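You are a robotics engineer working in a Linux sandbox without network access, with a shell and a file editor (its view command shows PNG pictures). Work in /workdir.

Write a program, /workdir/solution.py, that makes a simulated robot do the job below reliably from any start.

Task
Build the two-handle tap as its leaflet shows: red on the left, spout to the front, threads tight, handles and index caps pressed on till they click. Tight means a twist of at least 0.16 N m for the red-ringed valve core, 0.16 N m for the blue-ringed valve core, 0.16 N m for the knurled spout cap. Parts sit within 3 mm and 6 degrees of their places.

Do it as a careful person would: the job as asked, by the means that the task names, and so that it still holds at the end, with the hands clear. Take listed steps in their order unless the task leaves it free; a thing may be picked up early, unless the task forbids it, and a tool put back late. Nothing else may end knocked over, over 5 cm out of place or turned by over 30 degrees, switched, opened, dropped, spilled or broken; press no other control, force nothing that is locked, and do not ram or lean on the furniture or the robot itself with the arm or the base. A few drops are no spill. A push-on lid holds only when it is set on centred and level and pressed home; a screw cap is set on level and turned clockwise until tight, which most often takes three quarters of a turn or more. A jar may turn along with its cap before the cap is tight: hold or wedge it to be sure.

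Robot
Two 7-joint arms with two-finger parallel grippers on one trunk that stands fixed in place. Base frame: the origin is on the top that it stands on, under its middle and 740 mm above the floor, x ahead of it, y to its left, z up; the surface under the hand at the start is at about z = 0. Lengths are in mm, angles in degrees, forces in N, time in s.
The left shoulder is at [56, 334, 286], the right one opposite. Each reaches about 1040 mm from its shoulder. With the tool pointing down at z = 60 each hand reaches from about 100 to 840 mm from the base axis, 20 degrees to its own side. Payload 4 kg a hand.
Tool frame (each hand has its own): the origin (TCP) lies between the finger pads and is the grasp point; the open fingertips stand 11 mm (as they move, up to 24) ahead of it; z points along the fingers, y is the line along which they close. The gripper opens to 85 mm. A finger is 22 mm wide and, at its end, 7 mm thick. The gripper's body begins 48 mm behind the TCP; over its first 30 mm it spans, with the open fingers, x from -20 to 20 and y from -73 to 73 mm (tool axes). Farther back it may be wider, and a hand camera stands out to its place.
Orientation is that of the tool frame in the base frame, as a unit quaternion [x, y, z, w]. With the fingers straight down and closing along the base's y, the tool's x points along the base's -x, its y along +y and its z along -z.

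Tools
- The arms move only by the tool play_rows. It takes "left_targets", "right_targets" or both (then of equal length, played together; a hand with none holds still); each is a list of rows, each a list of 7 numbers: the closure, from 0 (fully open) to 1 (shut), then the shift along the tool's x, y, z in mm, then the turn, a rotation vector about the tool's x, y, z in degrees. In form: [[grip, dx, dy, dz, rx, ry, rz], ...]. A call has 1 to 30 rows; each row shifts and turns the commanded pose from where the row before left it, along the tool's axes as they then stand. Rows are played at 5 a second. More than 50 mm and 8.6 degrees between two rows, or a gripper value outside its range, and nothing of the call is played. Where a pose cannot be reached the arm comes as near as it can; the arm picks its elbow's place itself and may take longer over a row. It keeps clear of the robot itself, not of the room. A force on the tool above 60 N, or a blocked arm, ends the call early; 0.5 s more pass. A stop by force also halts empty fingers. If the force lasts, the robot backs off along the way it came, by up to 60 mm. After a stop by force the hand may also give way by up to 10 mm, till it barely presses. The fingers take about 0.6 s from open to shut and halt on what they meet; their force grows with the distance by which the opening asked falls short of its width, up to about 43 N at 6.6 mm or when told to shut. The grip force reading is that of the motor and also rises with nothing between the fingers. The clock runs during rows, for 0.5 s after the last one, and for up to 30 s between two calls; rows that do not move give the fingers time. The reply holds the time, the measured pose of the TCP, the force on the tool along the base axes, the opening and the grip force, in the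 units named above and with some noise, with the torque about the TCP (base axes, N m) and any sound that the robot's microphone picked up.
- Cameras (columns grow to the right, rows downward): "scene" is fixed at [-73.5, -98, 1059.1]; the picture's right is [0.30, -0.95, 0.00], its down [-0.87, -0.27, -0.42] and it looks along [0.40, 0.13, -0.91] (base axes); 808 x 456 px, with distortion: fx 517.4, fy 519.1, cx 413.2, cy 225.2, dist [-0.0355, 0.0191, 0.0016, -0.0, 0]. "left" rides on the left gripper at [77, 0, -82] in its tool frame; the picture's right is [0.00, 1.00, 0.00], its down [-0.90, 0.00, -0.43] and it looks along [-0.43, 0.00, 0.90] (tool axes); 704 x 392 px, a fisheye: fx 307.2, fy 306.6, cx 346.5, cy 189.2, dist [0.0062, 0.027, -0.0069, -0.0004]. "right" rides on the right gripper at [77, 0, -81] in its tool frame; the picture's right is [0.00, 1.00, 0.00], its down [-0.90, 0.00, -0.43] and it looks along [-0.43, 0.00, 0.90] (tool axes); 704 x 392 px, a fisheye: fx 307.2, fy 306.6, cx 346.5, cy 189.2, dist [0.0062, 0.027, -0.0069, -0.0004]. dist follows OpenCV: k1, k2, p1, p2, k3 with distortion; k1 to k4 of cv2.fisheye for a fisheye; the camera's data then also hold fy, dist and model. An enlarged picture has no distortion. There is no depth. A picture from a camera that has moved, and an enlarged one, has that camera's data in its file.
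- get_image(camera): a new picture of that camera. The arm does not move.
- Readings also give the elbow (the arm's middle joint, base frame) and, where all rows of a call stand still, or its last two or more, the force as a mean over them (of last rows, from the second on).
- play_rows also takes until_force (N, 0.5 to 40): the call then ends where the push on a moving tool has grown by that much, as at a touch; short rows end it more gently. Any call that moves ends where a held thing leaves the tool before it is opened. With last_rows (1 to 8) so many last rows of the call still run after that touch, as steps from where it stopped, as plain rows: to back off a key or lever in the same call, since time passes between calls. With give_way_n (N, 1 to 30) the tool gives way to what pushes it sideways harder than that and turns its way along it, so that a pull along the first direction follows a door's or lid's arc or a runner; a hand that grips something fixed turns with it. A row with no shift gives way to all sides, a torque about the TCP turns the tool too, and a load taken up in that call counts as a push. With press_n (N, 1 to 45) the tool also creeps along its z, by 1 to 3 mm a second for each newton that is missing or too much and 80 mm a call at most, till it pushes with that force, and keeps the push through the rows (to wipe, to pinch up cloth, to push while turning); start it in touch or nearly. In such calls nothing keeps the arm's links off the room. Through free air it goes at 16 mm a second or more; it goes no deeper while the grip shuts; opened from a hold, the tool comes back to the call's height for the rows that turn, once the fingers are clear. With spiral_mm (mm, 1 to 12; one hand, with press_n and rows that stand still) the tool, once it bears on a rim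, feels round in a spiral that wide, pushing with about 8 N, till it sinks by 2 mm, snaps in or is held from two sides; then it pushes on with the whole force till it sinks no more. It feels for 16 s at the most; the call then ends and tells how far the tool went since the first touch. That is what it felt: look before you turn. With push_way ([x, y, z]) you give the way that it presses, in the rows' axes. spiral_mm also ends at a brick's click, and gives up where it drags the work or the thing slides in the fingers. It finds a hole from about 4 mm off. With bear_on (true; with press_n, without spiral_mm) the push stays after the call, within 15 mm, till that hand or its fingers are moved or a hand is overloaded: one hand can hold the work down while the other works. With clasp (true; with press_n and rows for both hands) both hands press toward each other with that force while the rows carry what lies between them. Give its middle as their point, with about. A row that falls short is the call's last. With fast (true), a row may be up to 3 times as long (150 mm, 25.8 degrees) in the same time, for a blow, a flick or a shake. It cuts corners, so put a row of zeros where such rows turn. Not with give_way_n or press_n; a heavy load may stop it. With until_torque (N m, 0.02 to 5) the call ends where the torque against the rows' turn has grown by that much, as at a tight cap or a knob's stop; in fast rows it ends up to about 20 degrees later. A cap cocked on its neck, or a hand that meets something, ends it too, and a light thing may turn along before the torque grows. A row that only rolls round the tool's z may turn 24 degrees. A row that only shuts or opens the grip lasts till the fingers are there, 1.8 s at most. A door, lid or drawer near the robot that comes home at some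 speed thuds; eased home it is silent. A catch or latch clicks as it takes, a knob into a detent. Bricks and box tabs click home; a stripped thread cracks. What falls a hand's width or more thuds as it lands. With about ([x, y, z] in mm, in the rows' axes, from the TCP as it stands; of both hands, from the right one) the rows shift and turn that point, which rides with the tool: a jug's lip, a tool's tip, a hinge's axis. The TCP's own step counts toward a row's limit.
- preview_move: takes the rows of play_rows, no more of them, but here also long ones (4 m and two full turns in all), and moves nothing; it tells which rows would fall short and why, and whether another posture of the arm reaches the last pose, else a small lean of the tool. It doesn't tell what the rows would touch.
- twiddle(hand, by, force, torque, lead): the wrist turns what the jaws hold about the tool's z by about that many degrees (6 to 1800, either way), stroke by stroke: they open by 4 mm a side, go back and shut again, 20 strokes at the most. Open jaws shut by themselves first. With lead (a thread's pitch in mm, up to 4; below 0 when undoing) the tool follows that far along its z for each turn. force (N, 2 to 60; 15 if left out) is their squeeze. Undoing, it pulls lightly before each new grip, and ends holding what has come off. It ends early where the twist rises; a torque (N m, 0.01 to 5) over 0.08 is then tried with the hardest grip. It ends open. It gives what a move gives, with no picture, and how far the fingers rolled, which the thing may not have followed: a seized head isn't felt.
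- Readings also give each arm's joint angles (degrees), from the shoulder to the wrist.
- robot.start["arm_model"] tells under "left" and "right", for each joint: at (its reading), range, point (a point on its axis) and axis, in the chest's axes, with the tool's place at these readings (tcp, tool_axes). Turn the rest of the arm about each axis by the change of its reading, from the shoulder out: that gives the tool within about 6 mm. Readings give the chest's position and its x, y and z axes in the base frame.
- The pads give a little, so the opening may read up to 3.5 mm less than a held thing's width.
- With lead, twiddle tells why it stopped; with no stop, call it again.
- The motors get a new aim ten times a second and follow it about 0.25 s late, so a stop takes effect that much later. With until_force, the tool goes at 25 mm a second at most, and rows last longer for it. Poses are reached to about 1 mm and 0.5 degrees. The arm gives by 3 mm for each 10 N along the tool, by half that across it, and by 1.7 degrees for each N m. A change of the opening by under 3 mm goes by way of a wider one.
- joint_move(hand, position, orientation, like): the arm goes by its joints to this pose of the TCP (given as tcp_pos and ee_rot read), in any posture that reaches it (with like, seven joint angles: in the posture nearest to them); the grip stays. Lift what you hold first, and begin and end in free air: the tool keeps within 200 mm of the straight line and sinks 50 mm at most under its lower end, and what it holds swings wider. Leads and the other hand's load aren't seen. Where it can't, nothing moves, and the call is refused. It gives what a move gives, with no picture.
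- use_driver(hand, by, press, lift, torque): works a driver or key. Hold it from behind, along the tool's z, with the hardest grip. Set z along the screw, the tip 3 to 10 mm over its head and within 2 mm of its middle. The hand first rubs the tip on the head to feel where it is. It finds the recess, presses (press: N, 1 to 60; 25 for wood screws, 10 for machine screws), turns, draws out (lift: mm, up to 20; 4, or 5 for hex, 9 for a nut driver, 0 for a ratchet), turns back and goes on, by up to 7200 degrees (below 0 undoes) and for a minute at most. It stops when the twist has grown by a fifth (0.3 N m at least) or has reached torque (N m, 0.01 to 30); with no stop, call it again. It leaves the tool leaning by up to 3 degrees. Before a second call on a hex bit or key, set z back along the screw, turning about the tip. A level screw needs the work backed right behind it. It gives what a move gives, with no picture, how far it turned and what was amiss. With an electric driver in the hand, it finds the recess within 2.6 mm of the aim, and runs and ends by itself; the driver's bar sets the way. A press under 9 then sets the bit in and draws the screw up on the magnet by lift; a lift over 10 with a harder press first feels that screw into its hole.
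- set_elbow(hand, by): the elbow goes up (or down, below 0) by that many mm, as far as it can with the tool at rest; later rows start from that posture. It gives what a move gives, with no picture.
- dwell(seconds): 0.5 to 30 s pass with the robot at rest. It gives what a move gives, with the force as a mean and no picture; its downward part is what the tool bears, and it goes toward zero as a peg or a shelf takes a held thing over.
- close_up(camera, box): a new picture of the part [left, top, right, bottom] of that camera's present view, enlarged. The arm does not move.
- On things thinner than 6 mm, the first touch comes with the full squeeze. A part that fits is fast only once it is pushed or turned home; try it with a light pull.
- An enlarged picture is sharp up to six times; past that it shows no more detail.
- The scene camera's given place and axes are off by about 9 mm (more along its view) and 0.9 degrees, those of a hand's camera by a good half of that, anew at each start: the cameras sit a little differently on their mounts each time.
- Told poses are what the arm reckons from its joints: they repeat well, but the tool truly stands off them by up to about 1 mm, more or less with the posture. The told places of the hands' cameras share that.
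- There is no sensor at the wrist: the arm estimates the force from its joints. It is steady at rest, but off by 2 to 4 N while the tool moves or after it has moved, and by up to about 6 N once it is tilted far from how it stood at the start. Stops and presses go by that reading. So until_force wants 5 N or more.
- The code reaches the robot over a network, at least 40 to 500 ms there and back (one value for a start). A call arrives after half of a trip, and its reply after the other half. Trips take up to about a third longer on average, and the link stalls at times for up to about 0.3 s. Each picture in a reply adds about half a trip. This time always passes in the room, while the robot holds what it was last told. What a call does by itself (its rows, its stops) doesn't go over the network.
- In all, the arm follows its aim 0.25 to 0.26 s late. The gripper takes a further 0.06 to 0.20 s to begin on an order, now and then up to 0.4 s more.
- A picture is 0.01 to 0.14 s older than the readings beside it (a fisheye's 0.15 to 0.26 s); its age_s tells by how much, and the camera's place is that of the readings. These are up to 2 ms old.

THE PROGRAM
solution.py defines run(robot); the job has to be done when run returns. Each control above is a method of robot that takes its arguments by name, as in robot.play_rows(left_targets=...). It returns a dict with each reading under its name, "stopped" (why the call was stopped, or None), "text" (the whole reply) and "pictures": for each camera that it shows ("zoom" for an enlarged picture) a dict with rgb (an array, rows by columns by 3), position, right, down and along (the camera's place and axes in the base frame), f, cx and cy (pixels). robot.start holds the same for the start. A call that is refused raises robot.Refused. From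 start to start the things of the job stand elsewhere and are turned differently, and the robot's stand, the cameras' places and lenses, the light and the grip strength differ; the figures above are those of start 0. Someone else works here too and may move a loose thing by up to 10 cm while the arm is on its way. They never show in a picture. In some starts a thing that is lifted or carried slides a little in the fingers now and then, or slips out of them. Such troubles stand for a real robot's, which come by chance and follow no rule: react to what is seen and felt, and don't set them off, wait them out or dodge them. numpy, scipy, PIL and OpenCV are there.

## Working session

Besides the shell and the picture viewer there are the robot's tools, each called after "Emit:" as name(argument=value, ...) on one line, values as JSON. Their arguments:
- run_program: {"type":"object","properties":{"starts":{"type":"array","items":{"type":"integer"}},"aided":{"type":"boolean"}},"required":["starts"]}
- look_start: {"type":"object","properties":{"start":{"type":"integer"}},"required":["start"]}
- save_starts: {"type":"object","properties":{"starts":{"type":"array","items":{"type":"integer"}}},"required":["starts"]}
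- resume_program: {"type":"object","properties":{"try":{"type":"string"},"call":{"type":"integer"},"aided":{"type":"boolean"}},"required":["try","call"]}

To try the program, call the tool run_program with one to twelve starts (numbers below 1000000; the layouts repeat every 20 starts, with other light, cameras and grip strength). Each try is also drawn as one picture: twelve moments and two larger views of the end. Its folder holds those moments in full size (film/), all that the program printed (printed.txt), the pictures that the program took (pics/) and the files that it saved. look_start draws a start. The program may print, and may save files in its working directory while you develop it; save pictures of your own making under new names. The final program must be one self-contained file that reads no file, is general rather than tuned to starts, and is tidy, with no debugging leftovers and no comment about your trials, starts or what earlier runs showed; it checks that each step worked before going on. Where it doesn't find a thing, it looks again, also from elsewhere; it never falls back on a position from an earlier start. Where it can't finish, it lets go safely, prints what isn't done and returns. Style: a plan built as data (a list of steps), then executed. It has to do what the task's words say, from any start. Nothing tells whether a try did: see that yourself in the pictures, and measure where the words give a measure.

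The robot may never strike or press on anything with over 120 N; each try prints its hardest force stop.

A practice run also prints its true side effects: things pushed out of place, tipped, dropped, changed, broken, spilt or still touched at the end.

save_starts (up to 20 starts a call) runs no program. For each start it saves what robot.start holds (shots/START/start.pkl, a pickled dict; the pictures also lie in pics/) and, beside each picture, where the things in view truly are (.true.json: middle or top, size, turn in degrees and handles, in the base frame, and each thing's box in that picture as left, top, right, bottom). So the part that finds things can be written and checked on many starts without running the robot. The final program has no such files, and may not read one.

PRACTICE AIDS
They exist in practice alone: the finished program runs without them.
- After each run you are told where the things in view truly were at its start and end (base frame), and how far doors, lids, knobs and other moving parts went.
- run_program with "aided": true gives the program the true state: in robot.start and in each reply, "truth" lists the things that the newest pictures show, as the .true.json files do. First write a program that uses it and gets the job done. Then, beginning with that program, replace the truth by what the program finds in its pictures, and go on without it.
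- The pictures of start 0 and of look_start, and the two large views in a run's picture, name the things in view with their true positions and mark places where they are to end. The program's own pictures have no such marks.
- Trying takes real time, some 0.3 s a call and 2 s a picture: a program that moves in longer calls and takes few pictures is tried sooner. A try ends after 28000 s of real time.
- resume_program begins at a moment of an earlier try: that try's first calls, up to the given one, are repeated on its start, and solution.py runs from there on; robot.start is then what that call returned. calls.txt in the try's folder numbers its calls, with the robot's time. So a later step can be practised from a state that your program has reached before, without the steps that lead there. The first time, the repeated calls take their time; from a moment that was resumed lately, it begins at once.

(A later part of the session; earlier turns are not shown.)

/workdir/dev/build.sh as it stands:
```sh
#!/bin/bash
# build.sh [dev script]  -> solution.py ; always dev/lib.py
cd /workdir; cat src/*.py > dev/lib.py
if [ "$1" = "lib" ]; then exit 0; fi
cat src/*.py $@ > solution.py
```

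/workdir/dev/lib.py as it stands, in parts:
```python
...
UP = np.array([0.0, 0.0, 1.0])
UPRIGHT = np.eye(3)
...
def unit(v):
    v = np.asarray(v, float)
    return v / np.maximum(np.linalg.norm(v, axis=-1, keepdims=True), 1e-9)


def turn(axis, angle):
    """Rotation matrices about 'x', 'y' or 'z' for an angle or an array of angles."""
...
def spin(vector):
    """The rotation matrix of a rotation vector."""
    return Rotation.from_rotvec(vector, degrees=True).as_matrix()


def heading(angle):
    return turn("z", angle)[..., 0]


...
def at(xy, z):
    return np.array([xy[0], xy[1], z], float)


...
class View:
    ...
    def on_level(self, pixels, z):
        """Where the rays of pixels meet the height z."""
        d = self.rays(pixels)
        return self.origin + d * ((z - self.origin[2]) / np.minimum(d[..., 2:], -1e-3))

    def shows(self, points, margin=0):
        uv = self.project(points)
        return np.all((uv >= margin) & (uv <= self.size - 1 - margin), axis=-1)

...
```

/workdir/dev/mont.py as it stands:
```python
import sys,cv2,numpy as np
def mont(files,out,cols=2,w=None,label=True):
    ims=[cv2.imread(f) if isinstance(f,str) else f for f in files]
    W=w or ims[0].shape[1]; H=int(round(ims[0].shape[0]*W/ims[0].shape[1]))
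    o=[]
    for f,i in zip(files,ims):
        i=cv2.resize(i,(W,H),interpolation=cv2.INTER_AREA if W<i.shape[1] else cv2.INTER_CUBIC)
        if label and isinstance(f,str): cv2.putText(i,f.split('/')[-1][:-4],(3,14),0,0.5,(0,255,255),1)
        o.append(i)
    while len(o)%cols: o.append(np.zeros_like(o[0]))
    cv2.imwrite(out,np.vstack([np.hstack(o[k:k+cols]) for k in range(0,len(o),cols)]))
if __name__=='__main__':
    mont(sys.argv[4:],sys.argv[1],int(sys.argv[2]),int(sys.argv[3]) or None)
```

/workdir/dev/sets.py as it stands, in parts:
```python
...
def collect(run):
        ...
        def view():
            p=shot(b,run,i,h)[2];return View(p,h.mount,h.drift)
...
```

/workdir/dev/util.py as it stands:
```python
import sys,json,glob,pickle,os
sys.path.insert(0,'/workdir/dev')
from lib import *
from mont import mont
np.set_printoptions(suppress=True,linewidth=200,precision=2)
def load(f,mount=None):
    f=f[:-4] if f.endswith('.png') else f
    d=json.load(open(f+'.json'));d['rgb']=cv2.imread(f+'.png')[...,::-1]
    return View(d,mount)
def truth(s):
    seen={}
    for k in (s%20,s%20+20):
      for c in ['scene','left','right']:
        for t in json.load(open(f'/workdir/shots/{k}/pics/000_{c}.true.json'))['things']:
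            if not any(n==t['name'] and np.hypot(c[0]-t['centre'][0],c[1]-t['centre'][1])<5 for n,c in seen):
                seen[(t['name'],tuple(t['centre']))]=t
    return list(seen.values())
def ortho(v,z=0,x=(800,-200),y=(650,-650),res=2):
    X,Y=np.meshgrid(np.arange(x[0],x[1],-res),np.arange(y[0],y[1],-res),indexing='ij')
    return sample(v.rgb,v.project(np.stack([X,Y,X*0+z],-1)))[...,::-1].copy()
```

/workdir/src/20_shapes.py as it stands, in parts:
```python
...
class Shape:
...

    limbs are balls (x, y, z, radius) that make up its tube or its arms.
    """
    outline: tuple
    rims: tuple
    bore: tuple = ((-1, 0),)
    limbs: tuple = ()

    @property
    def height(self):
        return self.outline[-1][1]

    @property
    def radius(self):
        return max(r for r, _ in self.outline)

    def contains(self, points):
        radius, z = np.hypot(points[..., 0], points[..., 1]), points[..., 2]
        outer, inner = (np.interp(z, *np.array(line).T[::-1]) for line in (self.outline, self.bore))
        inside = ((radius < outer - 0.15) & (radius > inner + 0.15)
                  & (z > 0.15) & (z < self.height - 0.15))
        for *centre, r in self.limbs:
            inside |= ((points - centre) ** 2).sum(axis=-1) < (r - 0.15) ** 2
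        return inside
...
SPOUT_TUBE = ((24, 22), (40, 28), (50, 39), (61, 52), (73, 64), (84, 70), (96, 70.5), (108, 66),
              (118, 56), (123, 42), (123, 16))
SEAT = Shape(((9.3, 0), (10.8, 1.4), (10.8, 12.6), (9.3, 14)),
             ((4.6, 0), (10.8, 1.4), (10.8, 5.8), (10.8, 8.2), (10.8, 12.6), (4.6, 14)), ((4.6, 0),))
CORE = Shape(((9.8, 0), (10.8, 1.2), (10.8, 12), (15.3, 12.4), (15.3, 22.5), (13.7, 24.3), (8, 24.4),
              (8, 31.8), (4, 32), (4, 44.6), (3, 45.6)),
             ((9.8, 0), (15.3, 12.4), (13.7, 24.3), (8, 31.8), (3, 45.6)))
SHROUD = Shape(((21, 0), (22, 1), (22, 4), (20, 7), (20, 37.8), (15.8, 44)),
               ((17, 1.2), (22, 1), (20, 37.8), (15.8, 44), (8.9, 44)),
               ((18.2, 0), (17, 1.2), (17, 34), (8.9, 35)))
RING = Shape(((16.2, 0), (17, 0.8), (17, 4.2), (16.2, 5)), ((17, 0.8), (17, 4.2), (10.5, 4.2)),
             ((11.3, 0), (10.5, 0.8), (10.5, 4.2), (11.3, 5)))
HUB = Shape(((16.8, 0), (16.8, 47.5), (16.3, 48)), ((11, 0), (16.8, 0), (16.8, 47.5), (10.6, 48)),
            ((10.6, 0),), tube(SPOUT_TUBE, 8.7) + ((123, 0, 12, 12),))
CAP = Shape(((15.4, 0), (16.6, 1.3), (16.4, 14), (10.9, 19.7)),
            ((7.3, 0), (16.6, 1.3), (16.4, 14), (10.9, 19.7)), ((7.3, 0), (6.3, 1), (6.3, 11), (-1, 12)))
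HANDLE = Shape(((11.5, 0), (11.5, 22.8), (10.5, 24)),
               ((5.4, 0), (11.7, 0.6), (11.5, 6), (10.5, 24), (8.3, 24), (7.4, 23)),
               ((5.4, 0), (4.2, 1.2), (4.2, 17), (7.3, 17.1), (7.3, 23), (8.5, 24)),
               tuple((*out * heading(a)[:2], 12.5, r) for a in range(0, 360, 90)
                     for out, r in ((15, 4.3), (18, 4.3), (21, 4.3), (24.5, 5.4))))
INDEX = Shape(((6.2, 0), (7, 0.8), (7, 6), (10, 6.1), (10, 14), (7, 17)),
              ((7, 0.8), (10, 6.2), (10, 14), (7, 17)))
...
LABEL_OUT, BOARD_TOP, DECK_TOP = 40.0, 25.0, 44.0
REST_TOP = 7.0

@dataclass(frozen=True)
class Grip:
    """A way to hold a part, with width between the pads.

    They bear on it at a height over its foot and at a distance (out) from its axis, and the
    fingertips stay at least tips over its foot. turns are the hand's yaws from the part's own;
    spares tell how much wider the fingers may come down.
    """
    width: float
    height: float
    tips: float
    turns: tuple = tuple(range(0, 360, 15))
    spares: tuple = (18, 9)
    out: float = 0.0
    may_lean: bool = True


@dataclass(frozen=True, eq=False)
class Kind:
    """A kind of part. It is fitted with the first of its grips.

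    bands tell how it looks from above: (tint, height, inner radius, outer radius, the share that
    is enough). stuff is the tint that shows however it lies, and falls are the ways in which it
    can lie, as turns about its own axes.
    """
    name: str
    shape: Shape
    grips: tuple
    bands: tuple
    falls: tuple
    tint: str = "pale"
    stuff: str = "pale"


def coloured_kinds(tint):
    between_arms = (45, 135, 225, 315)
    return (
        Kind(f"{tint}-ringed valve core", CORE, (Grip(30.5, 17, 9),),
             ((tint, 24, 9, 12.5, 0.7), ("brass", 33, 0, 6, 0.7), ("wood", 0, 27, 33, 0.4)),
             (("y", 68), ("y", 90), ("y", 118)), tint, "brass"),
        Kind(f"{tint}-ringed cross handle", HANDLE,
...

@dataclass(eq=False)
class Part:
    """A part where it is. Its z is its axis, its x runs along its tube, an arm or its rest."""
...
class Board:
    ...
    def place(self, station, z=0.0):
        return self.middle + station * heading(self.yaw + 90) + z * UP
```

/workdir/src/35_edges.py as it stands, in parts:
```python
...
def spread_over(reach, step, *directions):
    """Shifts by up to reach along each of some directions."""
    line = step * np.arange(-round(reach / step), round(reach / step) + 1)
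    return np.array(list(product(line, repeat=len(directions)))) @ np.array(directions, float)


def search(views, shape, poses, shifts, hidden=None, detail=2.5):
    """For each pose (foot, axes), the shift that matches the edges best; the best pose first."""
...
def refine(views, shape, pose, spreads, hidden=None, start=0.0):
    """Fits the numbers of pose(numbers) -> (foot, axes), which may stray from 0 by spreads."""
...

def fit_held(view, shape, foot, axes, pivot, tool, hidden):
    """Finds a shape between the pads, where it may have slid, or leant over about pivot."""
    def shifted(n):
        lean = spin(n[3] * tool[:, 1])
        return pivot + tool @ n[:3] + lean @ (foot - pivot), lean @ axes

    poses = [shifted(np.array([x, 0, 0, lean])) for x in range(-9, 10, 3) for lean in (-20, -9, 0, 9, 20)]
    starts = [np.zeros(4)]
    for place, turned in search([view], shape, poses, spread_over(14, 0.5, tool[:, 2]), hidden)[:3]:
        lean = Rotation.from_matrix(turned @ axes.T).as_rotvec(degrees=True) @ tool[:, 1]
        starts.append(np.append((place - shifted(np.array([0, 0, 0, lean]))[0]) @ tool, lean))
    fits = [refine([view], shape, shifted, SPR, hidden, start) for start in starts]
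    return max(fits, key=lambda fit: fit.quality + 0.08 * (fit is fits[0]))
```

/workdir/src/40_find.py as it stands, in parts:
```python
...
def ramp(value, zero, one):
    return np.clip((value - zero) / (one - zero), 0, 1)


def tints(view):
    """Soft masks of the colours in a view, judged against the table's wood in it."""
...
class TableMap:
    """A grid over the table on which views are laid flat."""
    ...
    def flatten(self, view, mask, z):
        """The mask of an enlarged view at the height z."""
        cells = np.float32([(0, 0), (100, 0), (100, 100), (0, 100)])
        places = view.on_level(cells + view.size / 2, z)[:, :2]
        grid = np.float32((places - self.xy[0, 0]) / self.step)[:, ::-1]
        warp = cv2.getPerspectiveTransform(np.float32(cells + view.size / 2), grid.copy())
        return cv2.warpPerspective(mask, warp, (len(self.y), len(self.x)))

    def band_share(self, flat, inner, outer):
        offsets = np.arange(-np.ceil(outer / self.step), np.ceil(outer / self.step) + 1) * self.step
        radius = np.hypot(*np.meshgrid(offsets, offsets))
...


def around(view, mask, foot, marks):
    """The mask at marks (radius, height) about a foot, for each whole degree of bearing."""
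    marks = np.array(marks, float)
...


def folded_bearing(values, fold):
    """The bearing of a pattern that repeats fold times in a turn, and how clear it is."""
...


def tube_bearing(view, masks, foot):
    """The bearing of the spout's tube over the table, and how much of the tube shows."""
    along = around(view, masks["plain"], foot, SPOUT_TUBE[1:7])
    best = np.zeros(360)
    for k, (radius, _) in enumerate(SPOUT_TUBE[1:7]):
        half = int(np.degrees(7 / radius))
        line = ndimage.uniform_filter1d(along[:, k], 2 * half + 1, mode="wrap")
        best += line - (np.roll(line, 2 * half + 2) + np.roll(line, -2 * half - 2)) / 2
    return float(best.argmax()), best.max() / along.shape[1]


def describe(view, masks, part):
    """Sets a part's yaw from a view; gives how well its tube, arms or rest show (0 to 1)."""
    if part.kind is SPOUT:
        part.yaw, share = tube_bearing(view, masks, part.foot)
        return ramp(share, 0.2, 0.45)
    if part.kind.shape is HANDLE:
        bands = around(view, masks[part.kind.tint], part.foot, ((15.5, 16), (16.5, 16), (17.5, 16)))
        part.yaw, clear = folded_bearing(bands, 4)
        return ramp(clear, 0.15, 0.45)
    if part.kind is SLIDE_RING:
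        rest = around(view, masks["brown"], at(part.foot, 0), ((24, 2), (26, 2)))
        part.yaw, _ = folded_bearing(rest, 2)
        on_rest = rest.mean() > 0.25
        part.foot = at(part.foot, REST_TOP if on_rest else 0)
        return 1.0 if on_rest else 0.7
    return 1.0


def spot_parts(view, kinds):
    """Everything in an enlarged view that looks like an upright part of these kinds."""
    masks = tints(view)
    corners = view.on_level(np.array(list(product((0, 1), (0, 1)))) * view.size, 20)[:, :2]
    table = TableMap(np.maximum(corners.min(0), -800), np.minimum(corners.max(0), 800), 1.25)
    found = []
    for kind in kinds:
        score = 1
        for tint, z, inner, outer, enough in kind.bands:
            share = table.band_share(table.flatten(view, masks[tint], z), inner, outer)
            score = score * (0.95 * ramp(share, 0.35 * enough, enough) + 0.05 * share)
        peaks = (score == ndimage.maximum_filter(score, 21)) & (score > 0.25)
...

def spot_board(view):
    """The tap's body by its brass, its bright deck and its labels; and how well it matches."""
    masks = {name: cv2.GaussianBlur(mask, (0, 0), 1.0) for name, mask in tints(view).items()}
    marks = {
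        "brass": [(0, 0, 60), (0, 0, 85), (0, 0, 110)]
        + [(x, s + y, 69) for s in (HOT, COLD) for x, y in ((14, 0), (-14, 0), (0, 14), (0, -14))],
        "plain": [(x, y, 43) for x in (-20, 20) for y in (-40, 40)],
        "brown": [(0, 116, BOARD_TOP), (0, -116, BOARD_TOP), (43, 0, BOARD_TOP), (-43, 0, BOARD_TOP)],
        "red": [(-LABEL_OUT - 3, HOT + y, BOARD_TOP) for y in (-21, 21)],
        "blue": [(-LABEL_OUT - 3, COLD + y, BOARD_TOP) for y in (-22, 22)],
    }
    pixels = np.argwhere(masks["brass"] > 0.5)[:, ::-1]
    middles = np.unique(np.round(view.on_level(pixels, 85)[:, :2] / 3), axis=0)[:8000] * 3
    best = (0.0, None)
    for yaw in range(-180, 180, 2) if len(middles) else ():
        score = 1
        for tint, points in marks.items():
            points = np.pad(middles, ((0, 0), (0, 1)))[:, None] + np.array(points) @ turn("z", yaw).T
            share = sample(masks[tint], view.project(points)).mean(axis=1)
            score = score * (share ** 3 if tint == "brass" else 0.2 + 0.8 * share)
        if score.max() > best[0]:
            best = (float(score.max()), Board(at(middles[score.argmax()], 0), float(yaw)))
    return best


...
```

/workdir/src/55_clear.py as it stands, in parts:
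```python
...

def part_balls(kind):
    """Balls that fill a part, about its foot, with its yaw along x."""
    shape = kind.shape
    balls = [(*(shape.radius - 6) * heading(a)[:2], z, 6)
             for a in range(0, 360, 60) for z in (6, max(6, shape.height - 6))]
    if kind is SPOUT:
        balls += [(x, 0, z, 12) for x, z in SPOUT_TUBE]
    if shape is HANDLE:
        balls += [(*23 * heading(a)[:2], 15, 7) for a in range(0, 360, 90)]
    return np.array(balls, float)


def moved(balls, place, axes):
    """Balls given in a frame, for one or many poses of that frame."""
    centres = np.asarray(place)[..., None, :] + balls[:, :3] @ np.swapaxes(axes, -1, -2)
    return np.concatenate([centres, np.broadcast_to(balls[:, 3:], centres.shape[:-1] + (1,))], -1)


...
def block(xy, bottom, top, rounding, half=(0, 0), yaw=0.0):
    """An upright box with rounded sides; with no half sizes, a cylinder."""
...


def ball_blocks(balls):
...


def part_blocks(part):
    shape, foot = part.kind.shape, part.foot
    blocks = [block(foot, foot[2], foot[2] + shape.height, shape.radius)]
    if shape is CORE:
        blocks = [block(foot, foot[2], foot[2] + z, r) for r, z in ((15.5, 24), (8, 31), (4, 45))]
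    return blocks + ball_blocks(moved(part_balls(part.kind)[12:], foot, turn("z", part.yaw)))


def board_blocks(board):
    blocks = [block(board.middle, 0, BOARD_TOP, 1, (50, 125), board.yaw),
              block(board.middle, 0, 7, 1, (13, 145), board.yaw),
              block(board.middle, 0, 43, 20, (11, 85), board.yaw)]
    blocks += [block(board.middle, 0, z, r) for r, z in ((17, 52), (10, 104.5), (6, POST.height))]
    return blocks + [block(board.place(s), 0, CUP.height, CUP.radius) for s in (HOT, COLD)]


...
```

```bash
cd /workdir && python - <<'E'
import re
s=open('src/35_edges.py').read()
a=s.index('def fit_held')
s=s[:a]+'''def fit_held(view, shape, foot, axes, pivot, tool, hidden):
    """Finds a shape between the pads, where it may have slid, or leant over about pivot."""
    def shifted(n):
        lean = spin(n[3] * tool[:, 1])
        return pivot + tool @ n[:3] + lean @ (foot - pivot), lean @ axes

    starts = [np.zeros(4)]
    for leans in ((0,), (-4, 4), (-24, -16, -9, 9, 16, 24)):
        poses = [shifted(np.array([x, 0, 0, lean])) for x in range(-9, 10, 3) for lean in leans]
        shifts = (spread_over(14, 0.5, tool[:, 2])[:, None] + spread_over(1, 1, tool[:, 0])).reshape(-1, 3)
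        place, turned = search([view], shape, poses, shifts, hidden)[0]
        lean = Rotation.from_matrix(turned @ axes.T).as_rotvec(degrees=True) @ tool[:, 1]
        starts.append(np.append((place - shifted(np.array([0, 0, 0, lean]))[0]) @ tool, lean))
    fits = [refine([view], shape, shifted, (0.4, 0.5, 0.7, 0.7), hidden, start) for start in starts]
    return max(fits, key=lambda fit: fit.quality + 0.08 * (fit is fits[0]))


'''
open('src/35_edges.py','w').write(s)
E
cat > dev/ev_held.py <<'E'
import sys,time; sys.path.insert(0,'/workdir/dev')
from sets import *
from multiprocessing import Pool
def one(run):
    out=[]
    for kind,v,foot,axes,hid,what,tool in collect(run):
        if what!='hand': continue
        piv=foot+axes[:,2]*kind.grips[0].height
        row=[]
        t=time.process_time()
        for d in ((0,0,0),(0,0,-5),(0,0,4),(4,0,-3)):
            dd=tool@np.array(d,float)
            f=fit_held(v,kind.shape,foot+dd,axes,piv+dd,tool,hid)
            lean=Rotation.from_matrix(f.axes@axes.T).as_rotvec(degrees=True)@tool[:,1]
            row.append([*(f.foot-foot)@tool,lean,f.quality])
        out.append((kind.name.split()[-1]+str(kind.shape.height),np.array(row),(time.process_time()-t)/4))
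    return out
if __name__=='__main__':
    R=sum(Pool(7).map(one,['013_start0']+[f'014_start{k}' for k in (21,22,23,25,26,27)]),[])
    for n in sorted({r[0] for r in R}):
        A=np.array([r[1] for r in R if r[0]==n])
        print(n,len(A),'t%.2f'%np.mean([r[2] for r in R if r[0]==n]))
        for k in range(4): print('   mean',A[:,k].mean(0),'maxabs',np.abs(A[:,k,:4]).max(0),'minq %.2f'%A[:,k,4].min())
E
dev/build.sh lib; nproc; OMP_NUM_THREADS=1 python dev/ev_held.py
```

```text
2
cap19.7 2 t0.18
   mean [-0.11  0.13  0.42 -0.85  0.76] maxabs [0.25 0.23 0.67 1.13] minq 0.74
   mean [-4.07 -0.08  4.11 -3.95  0.63] maxabs [4.85 0.1  5.01 4.57] minq 0.55
   mean [-0.14  0.12  0.44 -0.91  0.77] maxabs [0.27 0.22 0.67 1.13] minq 0.76
   mean [ 1.91  0.15 -1.28  1.01  0.68] maxabs [4.05 0.26 3.24 2.55] minq 0.58
core45.6 10 t0.22
   mean [0.02 0.08 0.39 0.02 0.85] maxabs [0.44 0.29 1.06 0.87] minq 0.76
   mean [-0.71  0.08  0.87 -0.75  0.77] maxabs [3.94 0.31 3.57 6.03] minq 0.46
   mean [ 0.11  0.06  0.48 -0.16  0.79] maxabs [2.69 0.23 3.01 3.27] minq 0.39
   mean [ 0.61  0.08 -0.22 -0.09  0.82] maxabs [1.46 0.25 1.25 1.1 ] minq 0.75
handle24 3 t0.72
   mean [-0.73  0.14  0.04 -0.97  0.78] maxabs [1.6  0.24 0.58 2.97] minq 0.77
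   mean [-2.87  0.08  1.7  -2.91  0.72] maxabs [7.08 0.14 5.29 5.75] minq 0.60
   mean [-0.01  0.13 -0.39 -0.1   0.72] maxabs [0.58 0.23 1.87 0.62] minq 0.62
   mean [-0.74  0.15  0.06 -0.99  0.78] maxabs [1.66 0.24 0.56 3.1 ] minq 0.77
ring5 2 t0.13
   mean [ 0.    0.15  0.38 -0.3   0.88] maxabs [0.18 0.26 0.54 0.88] minq 0.87
   mean [ 0.01  0.15  0.38 -0.29  0.88] maxabs [0.18 0.26 0.53 0.87] minq 0.87
   mean [-0.02  0.15  0.42 -0.33  0.89] maxabs [0.19 0.26 0.57 0.91] minq 0.87
   mean [ 0.04  0.15  0.34 -0.25  0.88] maxabs [0.23 0.26 0.47 0.8 ] minq 0.87
seat14 14 t0.21
   mean [ 0.16  0.1  -0.01 -0.14  0.9 ] maxabs [0.55 0.26 0.38 0.74] minq 0.82
   mean [ 0.13  0.1   0.01 -0.22  0.88] maxabs [0.56 0.27 0.4  1.08] minq 0.68
   mean [ 0.16  0.1   0.   -0.14  0.91] maxabs [0.55 0.26 0.38 0.71] minq 0.83
   mean [ 0.18  0.1  -0.04 -0.15  0.91] maxabs [0.58 0.26 0.4  0.75] minq 0.82
shroud44 6 t0.18
   mean [ 0.08  0.07 -0.02 -0.15  0.81] maxabs [0.61 0.35 0.25 0.58] minq 0.76
   mean [-4.73  0.04  4.31 -1.44  0.63] maxabs [9.06 0.23 7.98 4.84] minq 0.53
   mean [-3.2   0.08  1.08 -2.78  0.68] maxabs [6.65 0.35 2.84 5.68] minq 0.56
   mean [ 0.13  0.07 -0.07 -0.14  0.8 ] maxabs [0.63 0.33 0.25 0.51] minq 0.74
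spout48 2 t1.26
   mean [-1.23 -0.03  0.33 -1.11  0.78] maxabs [1.3  0.04 0.49 1.2 ] minq 0.78
   mean [-1.34 -0.05  0.41 -1.14  0.77] maxabs [1.4  0.06 0.6  1.25] minq 0.76
   mean [-0.52  0.02 -1.5  -1.32  0.66] maxabs [1.28 0.08 3.23 1.38] minq 0.55
   mean [-1.26 -0.04  0.34 -1.14  0.77] maxabs [1.34 0.04 0.52 1.21] minq 0.77
```

```bash
cd /workdir && python - <<'E'
import re
s=open('src/35_edges.py').read()
a=s.index('def fit_held')
s=s[:a]+'''def fit_held(view, shape, foot, axes, pivot, tool, hidden):
    """Finds a shape between the pads, where it may have slid, or leant over about pivot."""
    def shifted(n):
        lean = spin(n[3] * tool[:, 1])
        return pivot + tool @ n[:3] + lean @ (foot - pivot), lean @ axes

    sight = unit((pivot - view.origin) @ tool * [1, 0, 1])
    across = spread_over(12, 0.4, tool @ np.cross(sight, (0, 1, 0)))
    starts = [np.zeros(4)]
    for leans, step in (((0,), 1.5), ((-24, -16, -8, 8, 16, 24), 4)):
        poses = [shifted(np.append(depth, lean))
                 for depth in spread_over(12, step, sight) for lean in leans]
        place, turned = search([view], shape, poses, across, hidden, 3.5)[0]
        lean = Rotation.from_matrix(turned @ axes.T).as_rotvec(degrees=True) @ tool[:, 1]
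        starts.append(np.append((place - shifted(np.array([0, 0, 0, lean]))[0]) @ tool, lean))
    fits = [refine([view], shape, shifted, (0.4, 0.5, 0.7, 0.7), hidden, start) for start in starts]
    return max(fits, key=lambda fit: fit.quality + 0.08 * (fit is fits[0]))


'''
open('src/35_edges.py','w').write(s)
E
dev/build.sh lib; OMP_NUM_THREADS=1 python dev/ev_held.py
```

```text
cap19.7 2 t0.11
   mean [-0.11  0.13  0.42 -0.85  0.76] maxabs [0.25 0.23 0.67 1.13] minq 0.74
   mean [-0.15  0.13  0.66 -0.51  0.74] maxabs [0.24 0.23 0.69 0.52] minq 0.69
   mean [-0.17  0.13  0.59 -0.71  0.76] maxabs [0.26 0.23 0.68 0.83] minq 0.74
   mean [-0.15  0.13  0.6  -0.63  0.74] maxabs [0.24 0.23 0.66 0.66] minq 0.71
core45.6 10 t0.16
   mean [0.02 0.08 0.39 0.02 0.85] maxabs [0.44 0.29 1.06 0.87] minq 0.76
   mean [-0.01  0.08  0.46  0.09  0.85] maxabs [0.45 0.3  1.09 0.71] minq 0.76
   mean [0.14 0.08 0.34 0.09 0.86] maxabs [1.39 0.3  1.15 0.76] minq 0.77
   mean [ 0.74  0.08 -0.34 -0.1   0.81] maxabs [1.46 0.25 1.25 1.1 ] minq 0.75
handle24 3 t0.70
   mean [-0.73  0.14  0.05 -0.96  0.78] maxabs [1.61 0.24 0.57 2.96] minq 0.77
   mean [-0.72  0.15  0.05 -0.96  0.78] maxabs [1.62 0.24 0.6  3.1 ] minq 0.76
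   mean [-0.73  0.14  0.06 -0.94  0.78] maxabs [1.61 0.24 0.58 2.99] minq 0.77
   mean [-0.71  0.14  0.03 -0.97  0.78] maxabs [1.59 0.24 0.59 2.98] minq 0.77
ring5 2 t0.09
   mean [ 0.    0.15  0.38 -0.3   0.88] maxabs [0.18 0.26 0.54 0.88] minq 0.87
   mean [-0.01  0.15  0.4  -0.32  0.89] maxabs [0.17 0.26 0.58 0.92] minq 0.87
   mean [-0.03  0.15  0.43 -0.34  0.88] maxabs [0.19 0.26 0.6  0.94] minq 0.87
   mean [ 0.04  0.15  0.34 -0.26  0.88] maxabs [0.23 0.26 0.47 0.8 ] minq 0.87
seat14 14 t0.15
   mean [ 0.16  0.1  -0.01 -0.14  0.9 ] maxabs [0.55 0.26 0.38 0.74] minq 0.82
   mean [ 0.17  0.1  -0.02 -0.15  0.91] maxabs [0.56 0.26 0.42 0.75] minq 0.83
   mean [ 0.15  0.1   0.03 -0.11  0.91] maxabs [0.55 0.26 0.38 0.71] minq 0.82
   mean [ 0.18  0.1  -0.02 -0.12  0.91] maxabs [0.59 0.26 0.41 0.74] minq 0.83
shroud44 6 t0.13
   mean [ 0.08  0.07 -0.02 -0.15  0.81] maxabs [0.61 0.35 0.25 0.58] minq 0.76
   mean [-0.3   0.06  0.63  0.03  0.78] maxabs [0.92 0.27 2.99 1.45] minq 0.60
   mean [ 0.08  0.07 -0.02 -0.15  0.8 ] maxabs [0.61 0.34 0.27 0.58] minq 0.75
   mean [ 0.14  0.07 -0.08 -0.14  0.79] maxabs [0.63 0.33 0.29 0.51] minq 0.74
spout48 2 t1.05
   mean [-1.23 -0.03  0.33 -1.11  0.78] maxabs [1.3  0.04 0.49 1.2 ] minq 0.78
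   mean [-1.23 -0.03  0.32 -1.11  0.78] maxabs [1.3  0.04 0.49 1.2 ] minq 0.78
   mean [-1.28 -0.03  0.36 -1.14  0.77] maxabs [1.3  0.04 0.5  1.25] minq 0.77
   mean [-1.24 -0.03  0.33 -1.12  0.78] maxabs [1.3  0.04 0.49 1.22] minq 0.77
```

```bash
cd /workdir && grep -n "SPOUT_TUBE =" -A2 old/src_v1/20_shapes.py; python - <<'E'
import sys; sys.path.insert(0,'dev')
from util import *
from collections import Counter
print(Counter((t['name'],t['tilt']) for s in range(20) for t in truth(s)))
E
grep -h "heard" runs/01[3456]*/log.txt | cut -c1-260 | head -12; awk '/===== knurled/,/===== blue index/' runs/013_start0/log.txt | grep -v "jm\|cu \|joint_move\|close_up" | cut -c1-250 | grep -i "until\|press\|twid\|foot z" | head -30
```

```text
42:SPOUT_TUBE = ((26, 23), (38, 28), (49, 41), (60, 55), (75, 67), (92, 70), (110, 62), (121, 45),
43-              (123, 27), (123, 11))      # (distance from the hub, height)
44-
Counter({('valve seat', 0): 40, ('chrome shroud', 0): 40, ('slide ring', 0): 20, ('swivel spout', 0): 20, ('red-ringed valve core', 0): 20, ('red-ringed cross handle', 0): 20, ('red index cap', 0): 20, ('blue-ringed valve core', 0): 20, ('blue-ringed cross handle', 0): 20, ('blue index cap', 0): 20, ('knurled spout cap', 0): 20, ('two-handle tap leaflet', 0): 20, ('ring rest', 0): 20})
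  #209 rows l 8x[1.0,0,0,2.6] until_force=8 > t737 p[355.3,72.1,119.4] F[-2.6,0.3,1.9] T0.06 o31.1 heard: snap
  #228 rows r 7x[1.0,0,0,3.0] until_force=8 > t773 p[355.6,-71.8,118.9] F[0.5,2.8,3.4] T-0.18 o31.1 heard: snap
  #247 rows r 8x[1.0,0,0,0] press_n=30 > t808 p[354.9,71.9,140.0] F[-0.4,1.2,30.7] T0.03 o19.6 heard: snap
  #265 rows r 8x[1.0,0,0,0] press_n=30 > t842 p[354.9,-72.0,139.9] F[-0.4,2.6,30.3] T-0.08 o19.9 heard: snap
  #235 rows l 8x[1.0,0,0,2.6] until_force=8 > t731 p[355.2,-28.6,119.5] F[0.2,0.2,2.9] T0.07 o31.2 heard: snap
  #64 rows r 1x[0.6,0,0,0] > t193 p[195.2,223.0,140.1] F[-1.4,2.9,0.4] T-0.2 o31.9 heard: thud
  #88 rows r 1x[0.5,0,0,0] > t252 p[267.0,-101.3,139.5] F[0.3,1.7,0.5] T-0.11 o40.0 heard: thud
  #111 rows l 1x[0.4,0,0,0] > t312 p[445.0,197.5,139.6] F[-1.3,-4.0,-3.1] T-0.02 o52.4 heard: thud
  #64 rows r 1x[0.6,0,0,0] > t195 p[195.3,223.2,139.6] F[-0.5,2.1,-0.6] T-0.01 o31.1 heard: thud
  #95 rows r 1x[0.5,0,0,0] > t286 p[267.5,-101.1,140.5] F[-0.6,1.7,-0.7] T-0.13 o40.0 heard: thud
  #127 rows l 1x[0.4,0,0,0] > t375 p[295.1,173.1,140.0] F[-0.5,-1.2,-1.1] T0.12 o49.6 heard: thud
  #157 rows l 1x[0.5,0,0,0] > t452 p[444.7,195.3,139.9] F[-1.4,-0.8,-1.2] T0.07 o44.0 heard: thud
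  #185 rows l 7x[0.4,0,0,4.6] until_force=9 > t579 p[348.7,244.7,26.0] F[-0.7,-0.1,-1.3] T0.05 o50.4
  #191 rows l 6x[1.0,0,0,2.7] until_force=8 > t589 p[355.2,0.2,136.9] F[-0.1,-0.4,-0.5] T0.05 o32.8 stopped in row 6: TOUCH
   foot z 110.69995534054229 stopped in row 6 (left hand): the force on the tool changed by as much as was asked; the commanded pose now lies on the row's line, as far along as the tool got
  #192 twiddle l by=1500 force=25 torque=0.3 lead=1.5 > t654 p[354.7,-0.2,132.9] F[0,0.2,-1.7] T0.0 o48.7 fingers rolled: 920.0 strokes: 6
   foot z 106.69995534054229
  #193 twiddle l by=1500 force=25 torque=0.3 lead=1.5 > t710 p[355.4,0.2,131.9] F[-0.1,-0.1,-3.2] T-0.04 o49.6 fingers rolled: 502.0 strokes: 5 stopped: the twist at the wrist rose to the torque asked for
   foot z 105.69995534054229
  #203 rows l 8x[0.4,0,0,4.5] until_force=9 > t726 p[476.9,278.0,28.9] F[-0.4,0.1,-2.8] T0.13 o50.1
  #209 rows l 8x[1.0,0,0,2.6] until_force=8 > t737 p[355.3,72.1,119.4] F[-2.6,0.3,1.9] T0.06 o31.1 heard: snap
   foot z 90.10002015224138 None
  #210 rows l 8x[1.0,0,0,0] press_n=30 > t740 p[355.2,71.9,116.1] F[-8.7,4.9,26.7] T0.14 o31.1
   foot z 86.80002015224137
  #222 rows r 8x[0.4,0,0,4.5] until_force=9 > t763 p[368.6,-261.7,28.9] F[-1.5,2.1,1.0] T0.11 o50.4
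  #228 rows r 7x[1.0,0,0,3.0] until_force=8 > t773 p[355.6,-71.8,118.9] F[0.5,2.8,3.4] T-0.18 o31.1 heard: snap
   foot z 89.60000000000001 None
  #229 rows r 8x[1.0,0,0,0] press_n=30 > t776 p[354.9,-72.1,117.8] F[-4.1,-2.5,28.2] T-0.11 o31.1
   foot z 88.5
  #240 rows r 7x[0.6,0,0,4.3] until_force=9 > t795 p[179.3,285.4,31.6] F[-0.7,1.8,0.5] T0.04 o38.4
  #246 rows r 5x[1.0,0.7,0,2.5] until_force=8 > t806 p[355.0,71.9,141.3] F[0,1.6,2.9] T0.13 o19.6 stopped in row 5: TOUCH
   foot z 109.50012942692976 stopped in row 5 (right hand): the force on the tool changed by as much as was asked; the commanded pose now lies on the row's line, as far along as the tool got
  #247 rows r 8x[1.0,0,0,0] press_n=30 > t808 p[354.9,71.9,140.0] F[-0.4,1.2,30.7] T0.03 o19.6 heard: snap
   foot z 108.20012942692975
```

```bash
cd /workdir && python - <<'E'
def sub(path,a,b,new):
    s=open(path).read()
    i=s.index(a); j=s.index(b,i) if b else len(s)
    open(path,'w').write(s[:i]+new+s[j:])
def rep(path,a,b):
    s=open(path).read(); assert s.count(a)==1,(path,a,s.count(a)); open(path,'w').write(s.replace(a,b))
open('dev/ed.py','w').write('''def sub(path,a,b,new):
    s=open(path).read()
    i=s.index(a); j=s.index(b,i) if b else len(s)
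    open(path,'w').write(s[:i]+new+s[j:])
def rep(path,a,b):
    s=open(path).read(); assert s.count(a)==1,(path,a,s.count(a)); open(path,'w').write(s.replace(a,b))
''')

# ---- shapes
sub('src/20_shapes.py','@dataclass(frozen=True)\nclass Grip','@dataclass(eq=False)\nclass Part','''@dataclass(frozen=True)
class Grip:
    """A way to hold a part, with width between the pads.

    They bear on it at a height over its foot and at a distance (out) from its axis, and the
    fingertips come down to tips over its foot. turns are the hand's yaws from the part's own,
    spares tell how much wider the fingers may come down, and lean how far the hand may lean.
    """
    width: float
    height: float
    tips: float
    turns: tuple = tuple(range(0, 360, 15))
    spares: tuple = (18, 9)
    out: float = 0.0
    lean: float = 60.0


@dataclass(frozen=True, eq=False)
class Kind:
    """A kind of part. It is fitted with the first of its grips.

    bands tell how it looks from above: (tint, height, inner radius, outer radius, the share that
    is enough). falls are the ways in which it can lie, as turns about its own axes; from a tilt
    of up to steady it drops back onto its foot. stuff is the tint that shows however it lies.
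    """
    name: str
    shape: Shape
    grips: tuple
    bands: tuple
    falls: tuple
    steady: float
    tint: str = "pale"
    stuff: str = "pale"


def coloured_kinds(tint):
    between_arms = (45, 135, 225, 315)
    return (
        Kind(f"{tint}-ringed valve core", CORE, (Grip(30.5, 18, 13),),
             ((tint, 24, 9, 12.5, 0.7), ("brass", 33, 0, 6, 0.7), ("wood", 0, 27, 33, 0.4)),
             (("y", 68), ("y", 90), ("y", 118)), 16, tint, "brass"),
        Kind(f"{tint}-ringed cross handle", HANDLE,
             (Grip(32, 12.5, 3, between_arms, lean=15),
              *(Grip(46.5, 12.5, 1, between_arms, out=out) for out in (-17.5, 17.5))),
             ((tint, 16, 14.5, 18.5, 0.25), ("plain", 24, 0, 10, 0.7),
              ("not " + tint, 24, 0, 8, 0.95), ("wood", 0, 36, 42, 0.4)),
             (("y", 180),), 75, tint, tint),
        Kind(f"{tint} index cap", INDEX, (Grip(20, 11, 7.5),),
             ((tint, 15, 0, 4, 0.9), (tint, 14, 4, 8.5, 0.9), ("not " + tint, 11, 13, 17, 0.9),
              ("wood", 0, 18, 24, 0.4)),
             (("y", 60), ("y", 90), ("y", 180)), 16, tint, tint))


VALVE_SEAT = Kind("valve seat", SEAT, (Grip(21.6, 8, 5),),
                  (("white", 14, 6, 9, 0.9), ("not white", 14, 0, 3, 0.8),
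                   ("not pale", 9, 14, 18, 0.75), ("wood", 0, 18, 24, 0.4)),
                  (("y", 90),), 30)
CHROME_SHROUD = Kind("chrome shroud", SHROUD, (Grip(40, 24, 14),),
                     (("pale", 44, 10.5, 15, 0.85), ("plain", 41, 16.5, 19, 0.7),
                      ("dark", 44, 0, 7, 0.8), ("wood", 0, 34, 40, 0.4)),
                     (("y", 93), ("y", 180)), 20)
SLIDE_RING = Kind("slide ring", RING,
                  (Grip(34, 2.5, -2, (-36, -18, 0, 18, 36, 144, 162, 180, 198, 216)),),
                  (("white", 12, 12, 15.5, 0.9), ("not pale", 12, 0, 8, 0.9),
                   ("not pale", 10, 19.5, 23, 0.9), ("wood", 0, 40, 46, 0.4)),
                  (), 45)
SPOUT = Kind("swivel spout", HUB, (Grip(34, 44, 34.5, (90, 270), (9,)),),
             (("pale", 48, 12, 15.5, 0.85), ("not white", 48, 0, 7, 0.6),
              ("not pale", 48, 20, 24, 0.65), ("wood", 0, 32, 38, 0.3)),
             (("x", 92), ("x", -92)), 8)
SPOUT_CAP = Kind("knurled spout cap", CAP, (Grip(32.6, 8, 2.5),),
                 (("pale", 20, 0, 4, 0.9), ("pale", 20, 4, 9, 0.9), ("plain", 18, 10.5, 14.5, 0.75),
                  ("not pale", 12, 19, 23, 0.8), ("wood", 0, 25, 31, 0.4)),
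                 (("y", 90), ("y", 180)), 35)
RED_CORE, RED_HANDLE, RED_INDEX = coloured_kinds("red")
BLUE_CORE, BLUE_HANDLE, BLUE_INDEX = coloured_kinds("blue")


''')
rep('src/20_shapes.py','''    @property
    def middle(self):
        return self.foot + self.axes[:, 2] * self.kind.shape.height / 2
''','''    @property
    def upright(self):
        return self.tilt < 5

    @property
    def middle(self):
        return self.foot + self.axes[:, 2] * self.kind.shape.height / 2
''')
rep('src/20_shapes.py','''        return self.middle + station * heading(self.yaw + 90) + z * UP
''','''        return self.middle + station * heading(self.yaw + 90) + z * UP

    def ground(self, place):
        """The height of the table, the board or the deck under a place."""
        x, y, _ = np.abs((place - self.middle) @ turn("z", self.yaw))
        return DECK_TOP if x < 31 and y < 103 else BOARD_TOP if x < 51 and y < 126 else 0.0
''')

# ---- find
sub('src/40_find.py','def tube_bearing','def spot_board','''def tube_bearing(view, masks, foot):
    """The bearing of the spout's tube over the table, and how much of the tube shows."""
    arch = SPOUT_TUBE[1:8]
    along = around(view, masks["plain"], foot, arch)
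    best = np.zeros(360)
    for k, (radius, _) in enumerate(arch):
        half = int(np.degrees(7 / radius))
        line = ndimage.uniform_filter1d(along[:, k], 2 * half + 1, mode="wrap")
        best += line - (np.roll(line, 2 * half + 2) + np.roll(line, -2 * half - 2)) / 2
    return float(best.argmax()), best.max() / len(arch)


def describe(view, masks, kind, place):
    """An upright part at a place, turned as a view shows and scored by its tube, arms or rest."""
    foot, yaw, score = at(place, 0), 0.0, 1.0
    if kind is SPOUT:
        yaw, share = tube_bearing(view, masks, foot)
        score = ramp(share, 0.2, 0.45)
    elif kind.shape is HANDLE:
        bands = around(view, masks[kind.tint], foot, ((15.5, 16), (16.5, 16), (17.5, 16)))
        yaw, clear = folded_bearing(bands, 4)
        score = ramp(clear, 0.15, 0.45)
    elif kind is SLIDE_RING:
        rest = around(view, masks["brown"], foot, ((24, 2), (26, 2)))
        yaw, _ = folded_bearing(rest, 2)
        foot[2], score = (REST_TOP, 1.0) if rest.mean() > 0.25 else (0.0, 0.7)
    return Part(kind, foot, turn("z", yaw), float(score))


def band_peaks(view, masks, bands):
    """The places in an enlarged view that have these bands of tints round them, with scores."""
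    corners = view.on_level(np.array(list(product((0, 1), (0, 1)))) * view.size, 20)[:, :2]
    table = TableMap(np.maximum(corners.min(0), -800), np.minimum(corners.max(0), 800), 1.25)
    score = 1
    for tint, z, inner, outer, enough in bands:
        share = table.band_share(table.flatten(view, masks[tint], z), inner, outer)
        score = score * (0.95 * ramp(share, 0.35 * enough, enough) + 0.05 * share)
    for i, j in np.argwhere((score == ndimage.maximum_filter(score, 21)) & (score > 0.25))[:300]:
        near = np.s_[max(i - 4, 0):i + 5, max(j - 4, 0):j + 5]
        weight = np.maximum(score[near] - 0.7 * score[i, j], 0)[..., None]
        yield (table.xy[near] * weight).sum(axis=(0, 1)) / weight.sum(), float(score[i, j])


def spot_parts(view, kinds):
    """Everything in an enlarged view that looks like an upright part of these kinds."""
    masks, found = tints(view), []
    for kind in kinds:
        for place, score in band_peaks(view, masks, kind.bands):
            found.append(describe(view, masks, kind, place))
            found[-1].score *= score
    return [part for part in found if part.score > 0.25]


def spot_lumps(view, kind, board):
    """Everything in an enlarged view that may be a part of this kind, however it lies."""
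    masks, found = tints(view), []
    size = np.linalg.norm([kind.shape.radius, kind.shape.height / 2])
    for ground, around_it in ((0.0, "wood"), (BOARD_TOP, "brown"), (DECK_TOP, "plain")):
        bands = ((kind.stuff, ground + 12, 0, 0.5 * size, 0.6), (around_it, ground, size, size + 8, 0.5))
        if kind.shape is HANDLE:
            bands = ((kind.stuff, ground + 14, 13, 20, 0.15), ("plain", ground + 20, 0, 11, 0.6))
        found += [Part(kind, at(place, ground), UPRIGHT, score - 0.1 * bool(ground))
                  for place, score in band_peaks(view, masks, bands)
                  if board.ground(at(place, 0)) == ground]
    return found


''')

# ---- clear
sub('src/55_clear.py','def part_balls','def moved','''def part_balls(kind):
    """Balls that fill a part, in its own frame."""
    shape, balls = kind.shape, []
    size = min(4.0, shape.height / 2)
    for z in np.linspace(size, shape.height - size, int(shape.height // 10) + 1):
        out = max(np.interp(z, *np.array(shape.outline).T[::-1]) - size, 0)
        balls += [(*out * heading(a)[:2], z, size) for a in range(0, 360, 45 if out else 360)]
    return np.array(balls + list(shape.limbs), float)


''')
sub('src/55_clear.py','def part_blocks','def board_blocks','''def part_blocks(part):
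    shape, foot = part.kind.shape, part.foot
    if not part.upright:
        return ball_blocks(moved(part_balls(part.kind), foot, part.axes))
    tiers = ((15.5, 24.5), (8, 32), (4, CORE.height)) if shape is CORE else ((shape.radius, shape.height),)
    return ([block(foot, foot[2], foot[2] + z, r) for r, z in tiers]
            + ball_blocks(moved(np.reshape(shape.limbs[::-2], (-1, 4)), foot, part.axes)))


''')
rep('src/55_clear.py','block(board.middle, 0, 43, 20','block(board.middle, 0, DECK_TOP, 20')
E
python - <<'E'
import sys; sys.path.insert(0,'/workdir/dev')
from util import *
for s in (0,1,2): print([t for t in truth(s) if t['name'] in('ring rest','slide ring')])
E
```

```text
[{'name': 'slide ring', 'centre': [445.0, 195.0, 10.0], 'size': [34.0, 32.0, 5.0], 'yaw': -85.0, 'tilt': 0, 'foot_top_z': [7.0, 12.0], 'box': [356, 177, 371, 191]}, {'name': 'ring rest', 'centre': [445.0, 195.0, 4.0], 'size': [44.0, 58.0, 7.0], 'yaw': -85.0, 'tilt': 0, 'foot_top_z': [0.0, 7.0], 'box': [351, 173, 376, 198]}]
[{'name': 'slide ring', 'centre': [346.0, 231.0, 10.0], 'size': [34.0, 32.0, 5.0], 'yaw': -91.0, 'tilt': 0, 'foot_top_z': [7.0, 12.0], 'box': [473, 182, 488, 192]}, {'name': 'ring rest', 'centre': [346.0, 231.0, 4.0], 'size': [44.0, 58.0, 7.0], 'yaw': -91.0, 'tilt': 0, 'foot_top_z': [0.0, 7.0], 'box': [466, 183, 496, 196]}]
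[{'name': 'slide ring', 'centre': [424.0, 87.0, 10.0], 'size': [34.0, 32.0, 5.0], 'yaw': -88.0, 'tilt': 0, 'foot_top_z': [7.0, 12.0], 'box': [386, 149, 401, 163]}, {'name': 'ring rest', 'centre': [424.0, 87.0, 4.0], 'size': [44.0, 58.0, 7.0], 'yaw': -88.0, 'tilt': 0, 'foot_top_z': [0.0, 7.0], 'box': [379, 144, 407, 172]}]
```

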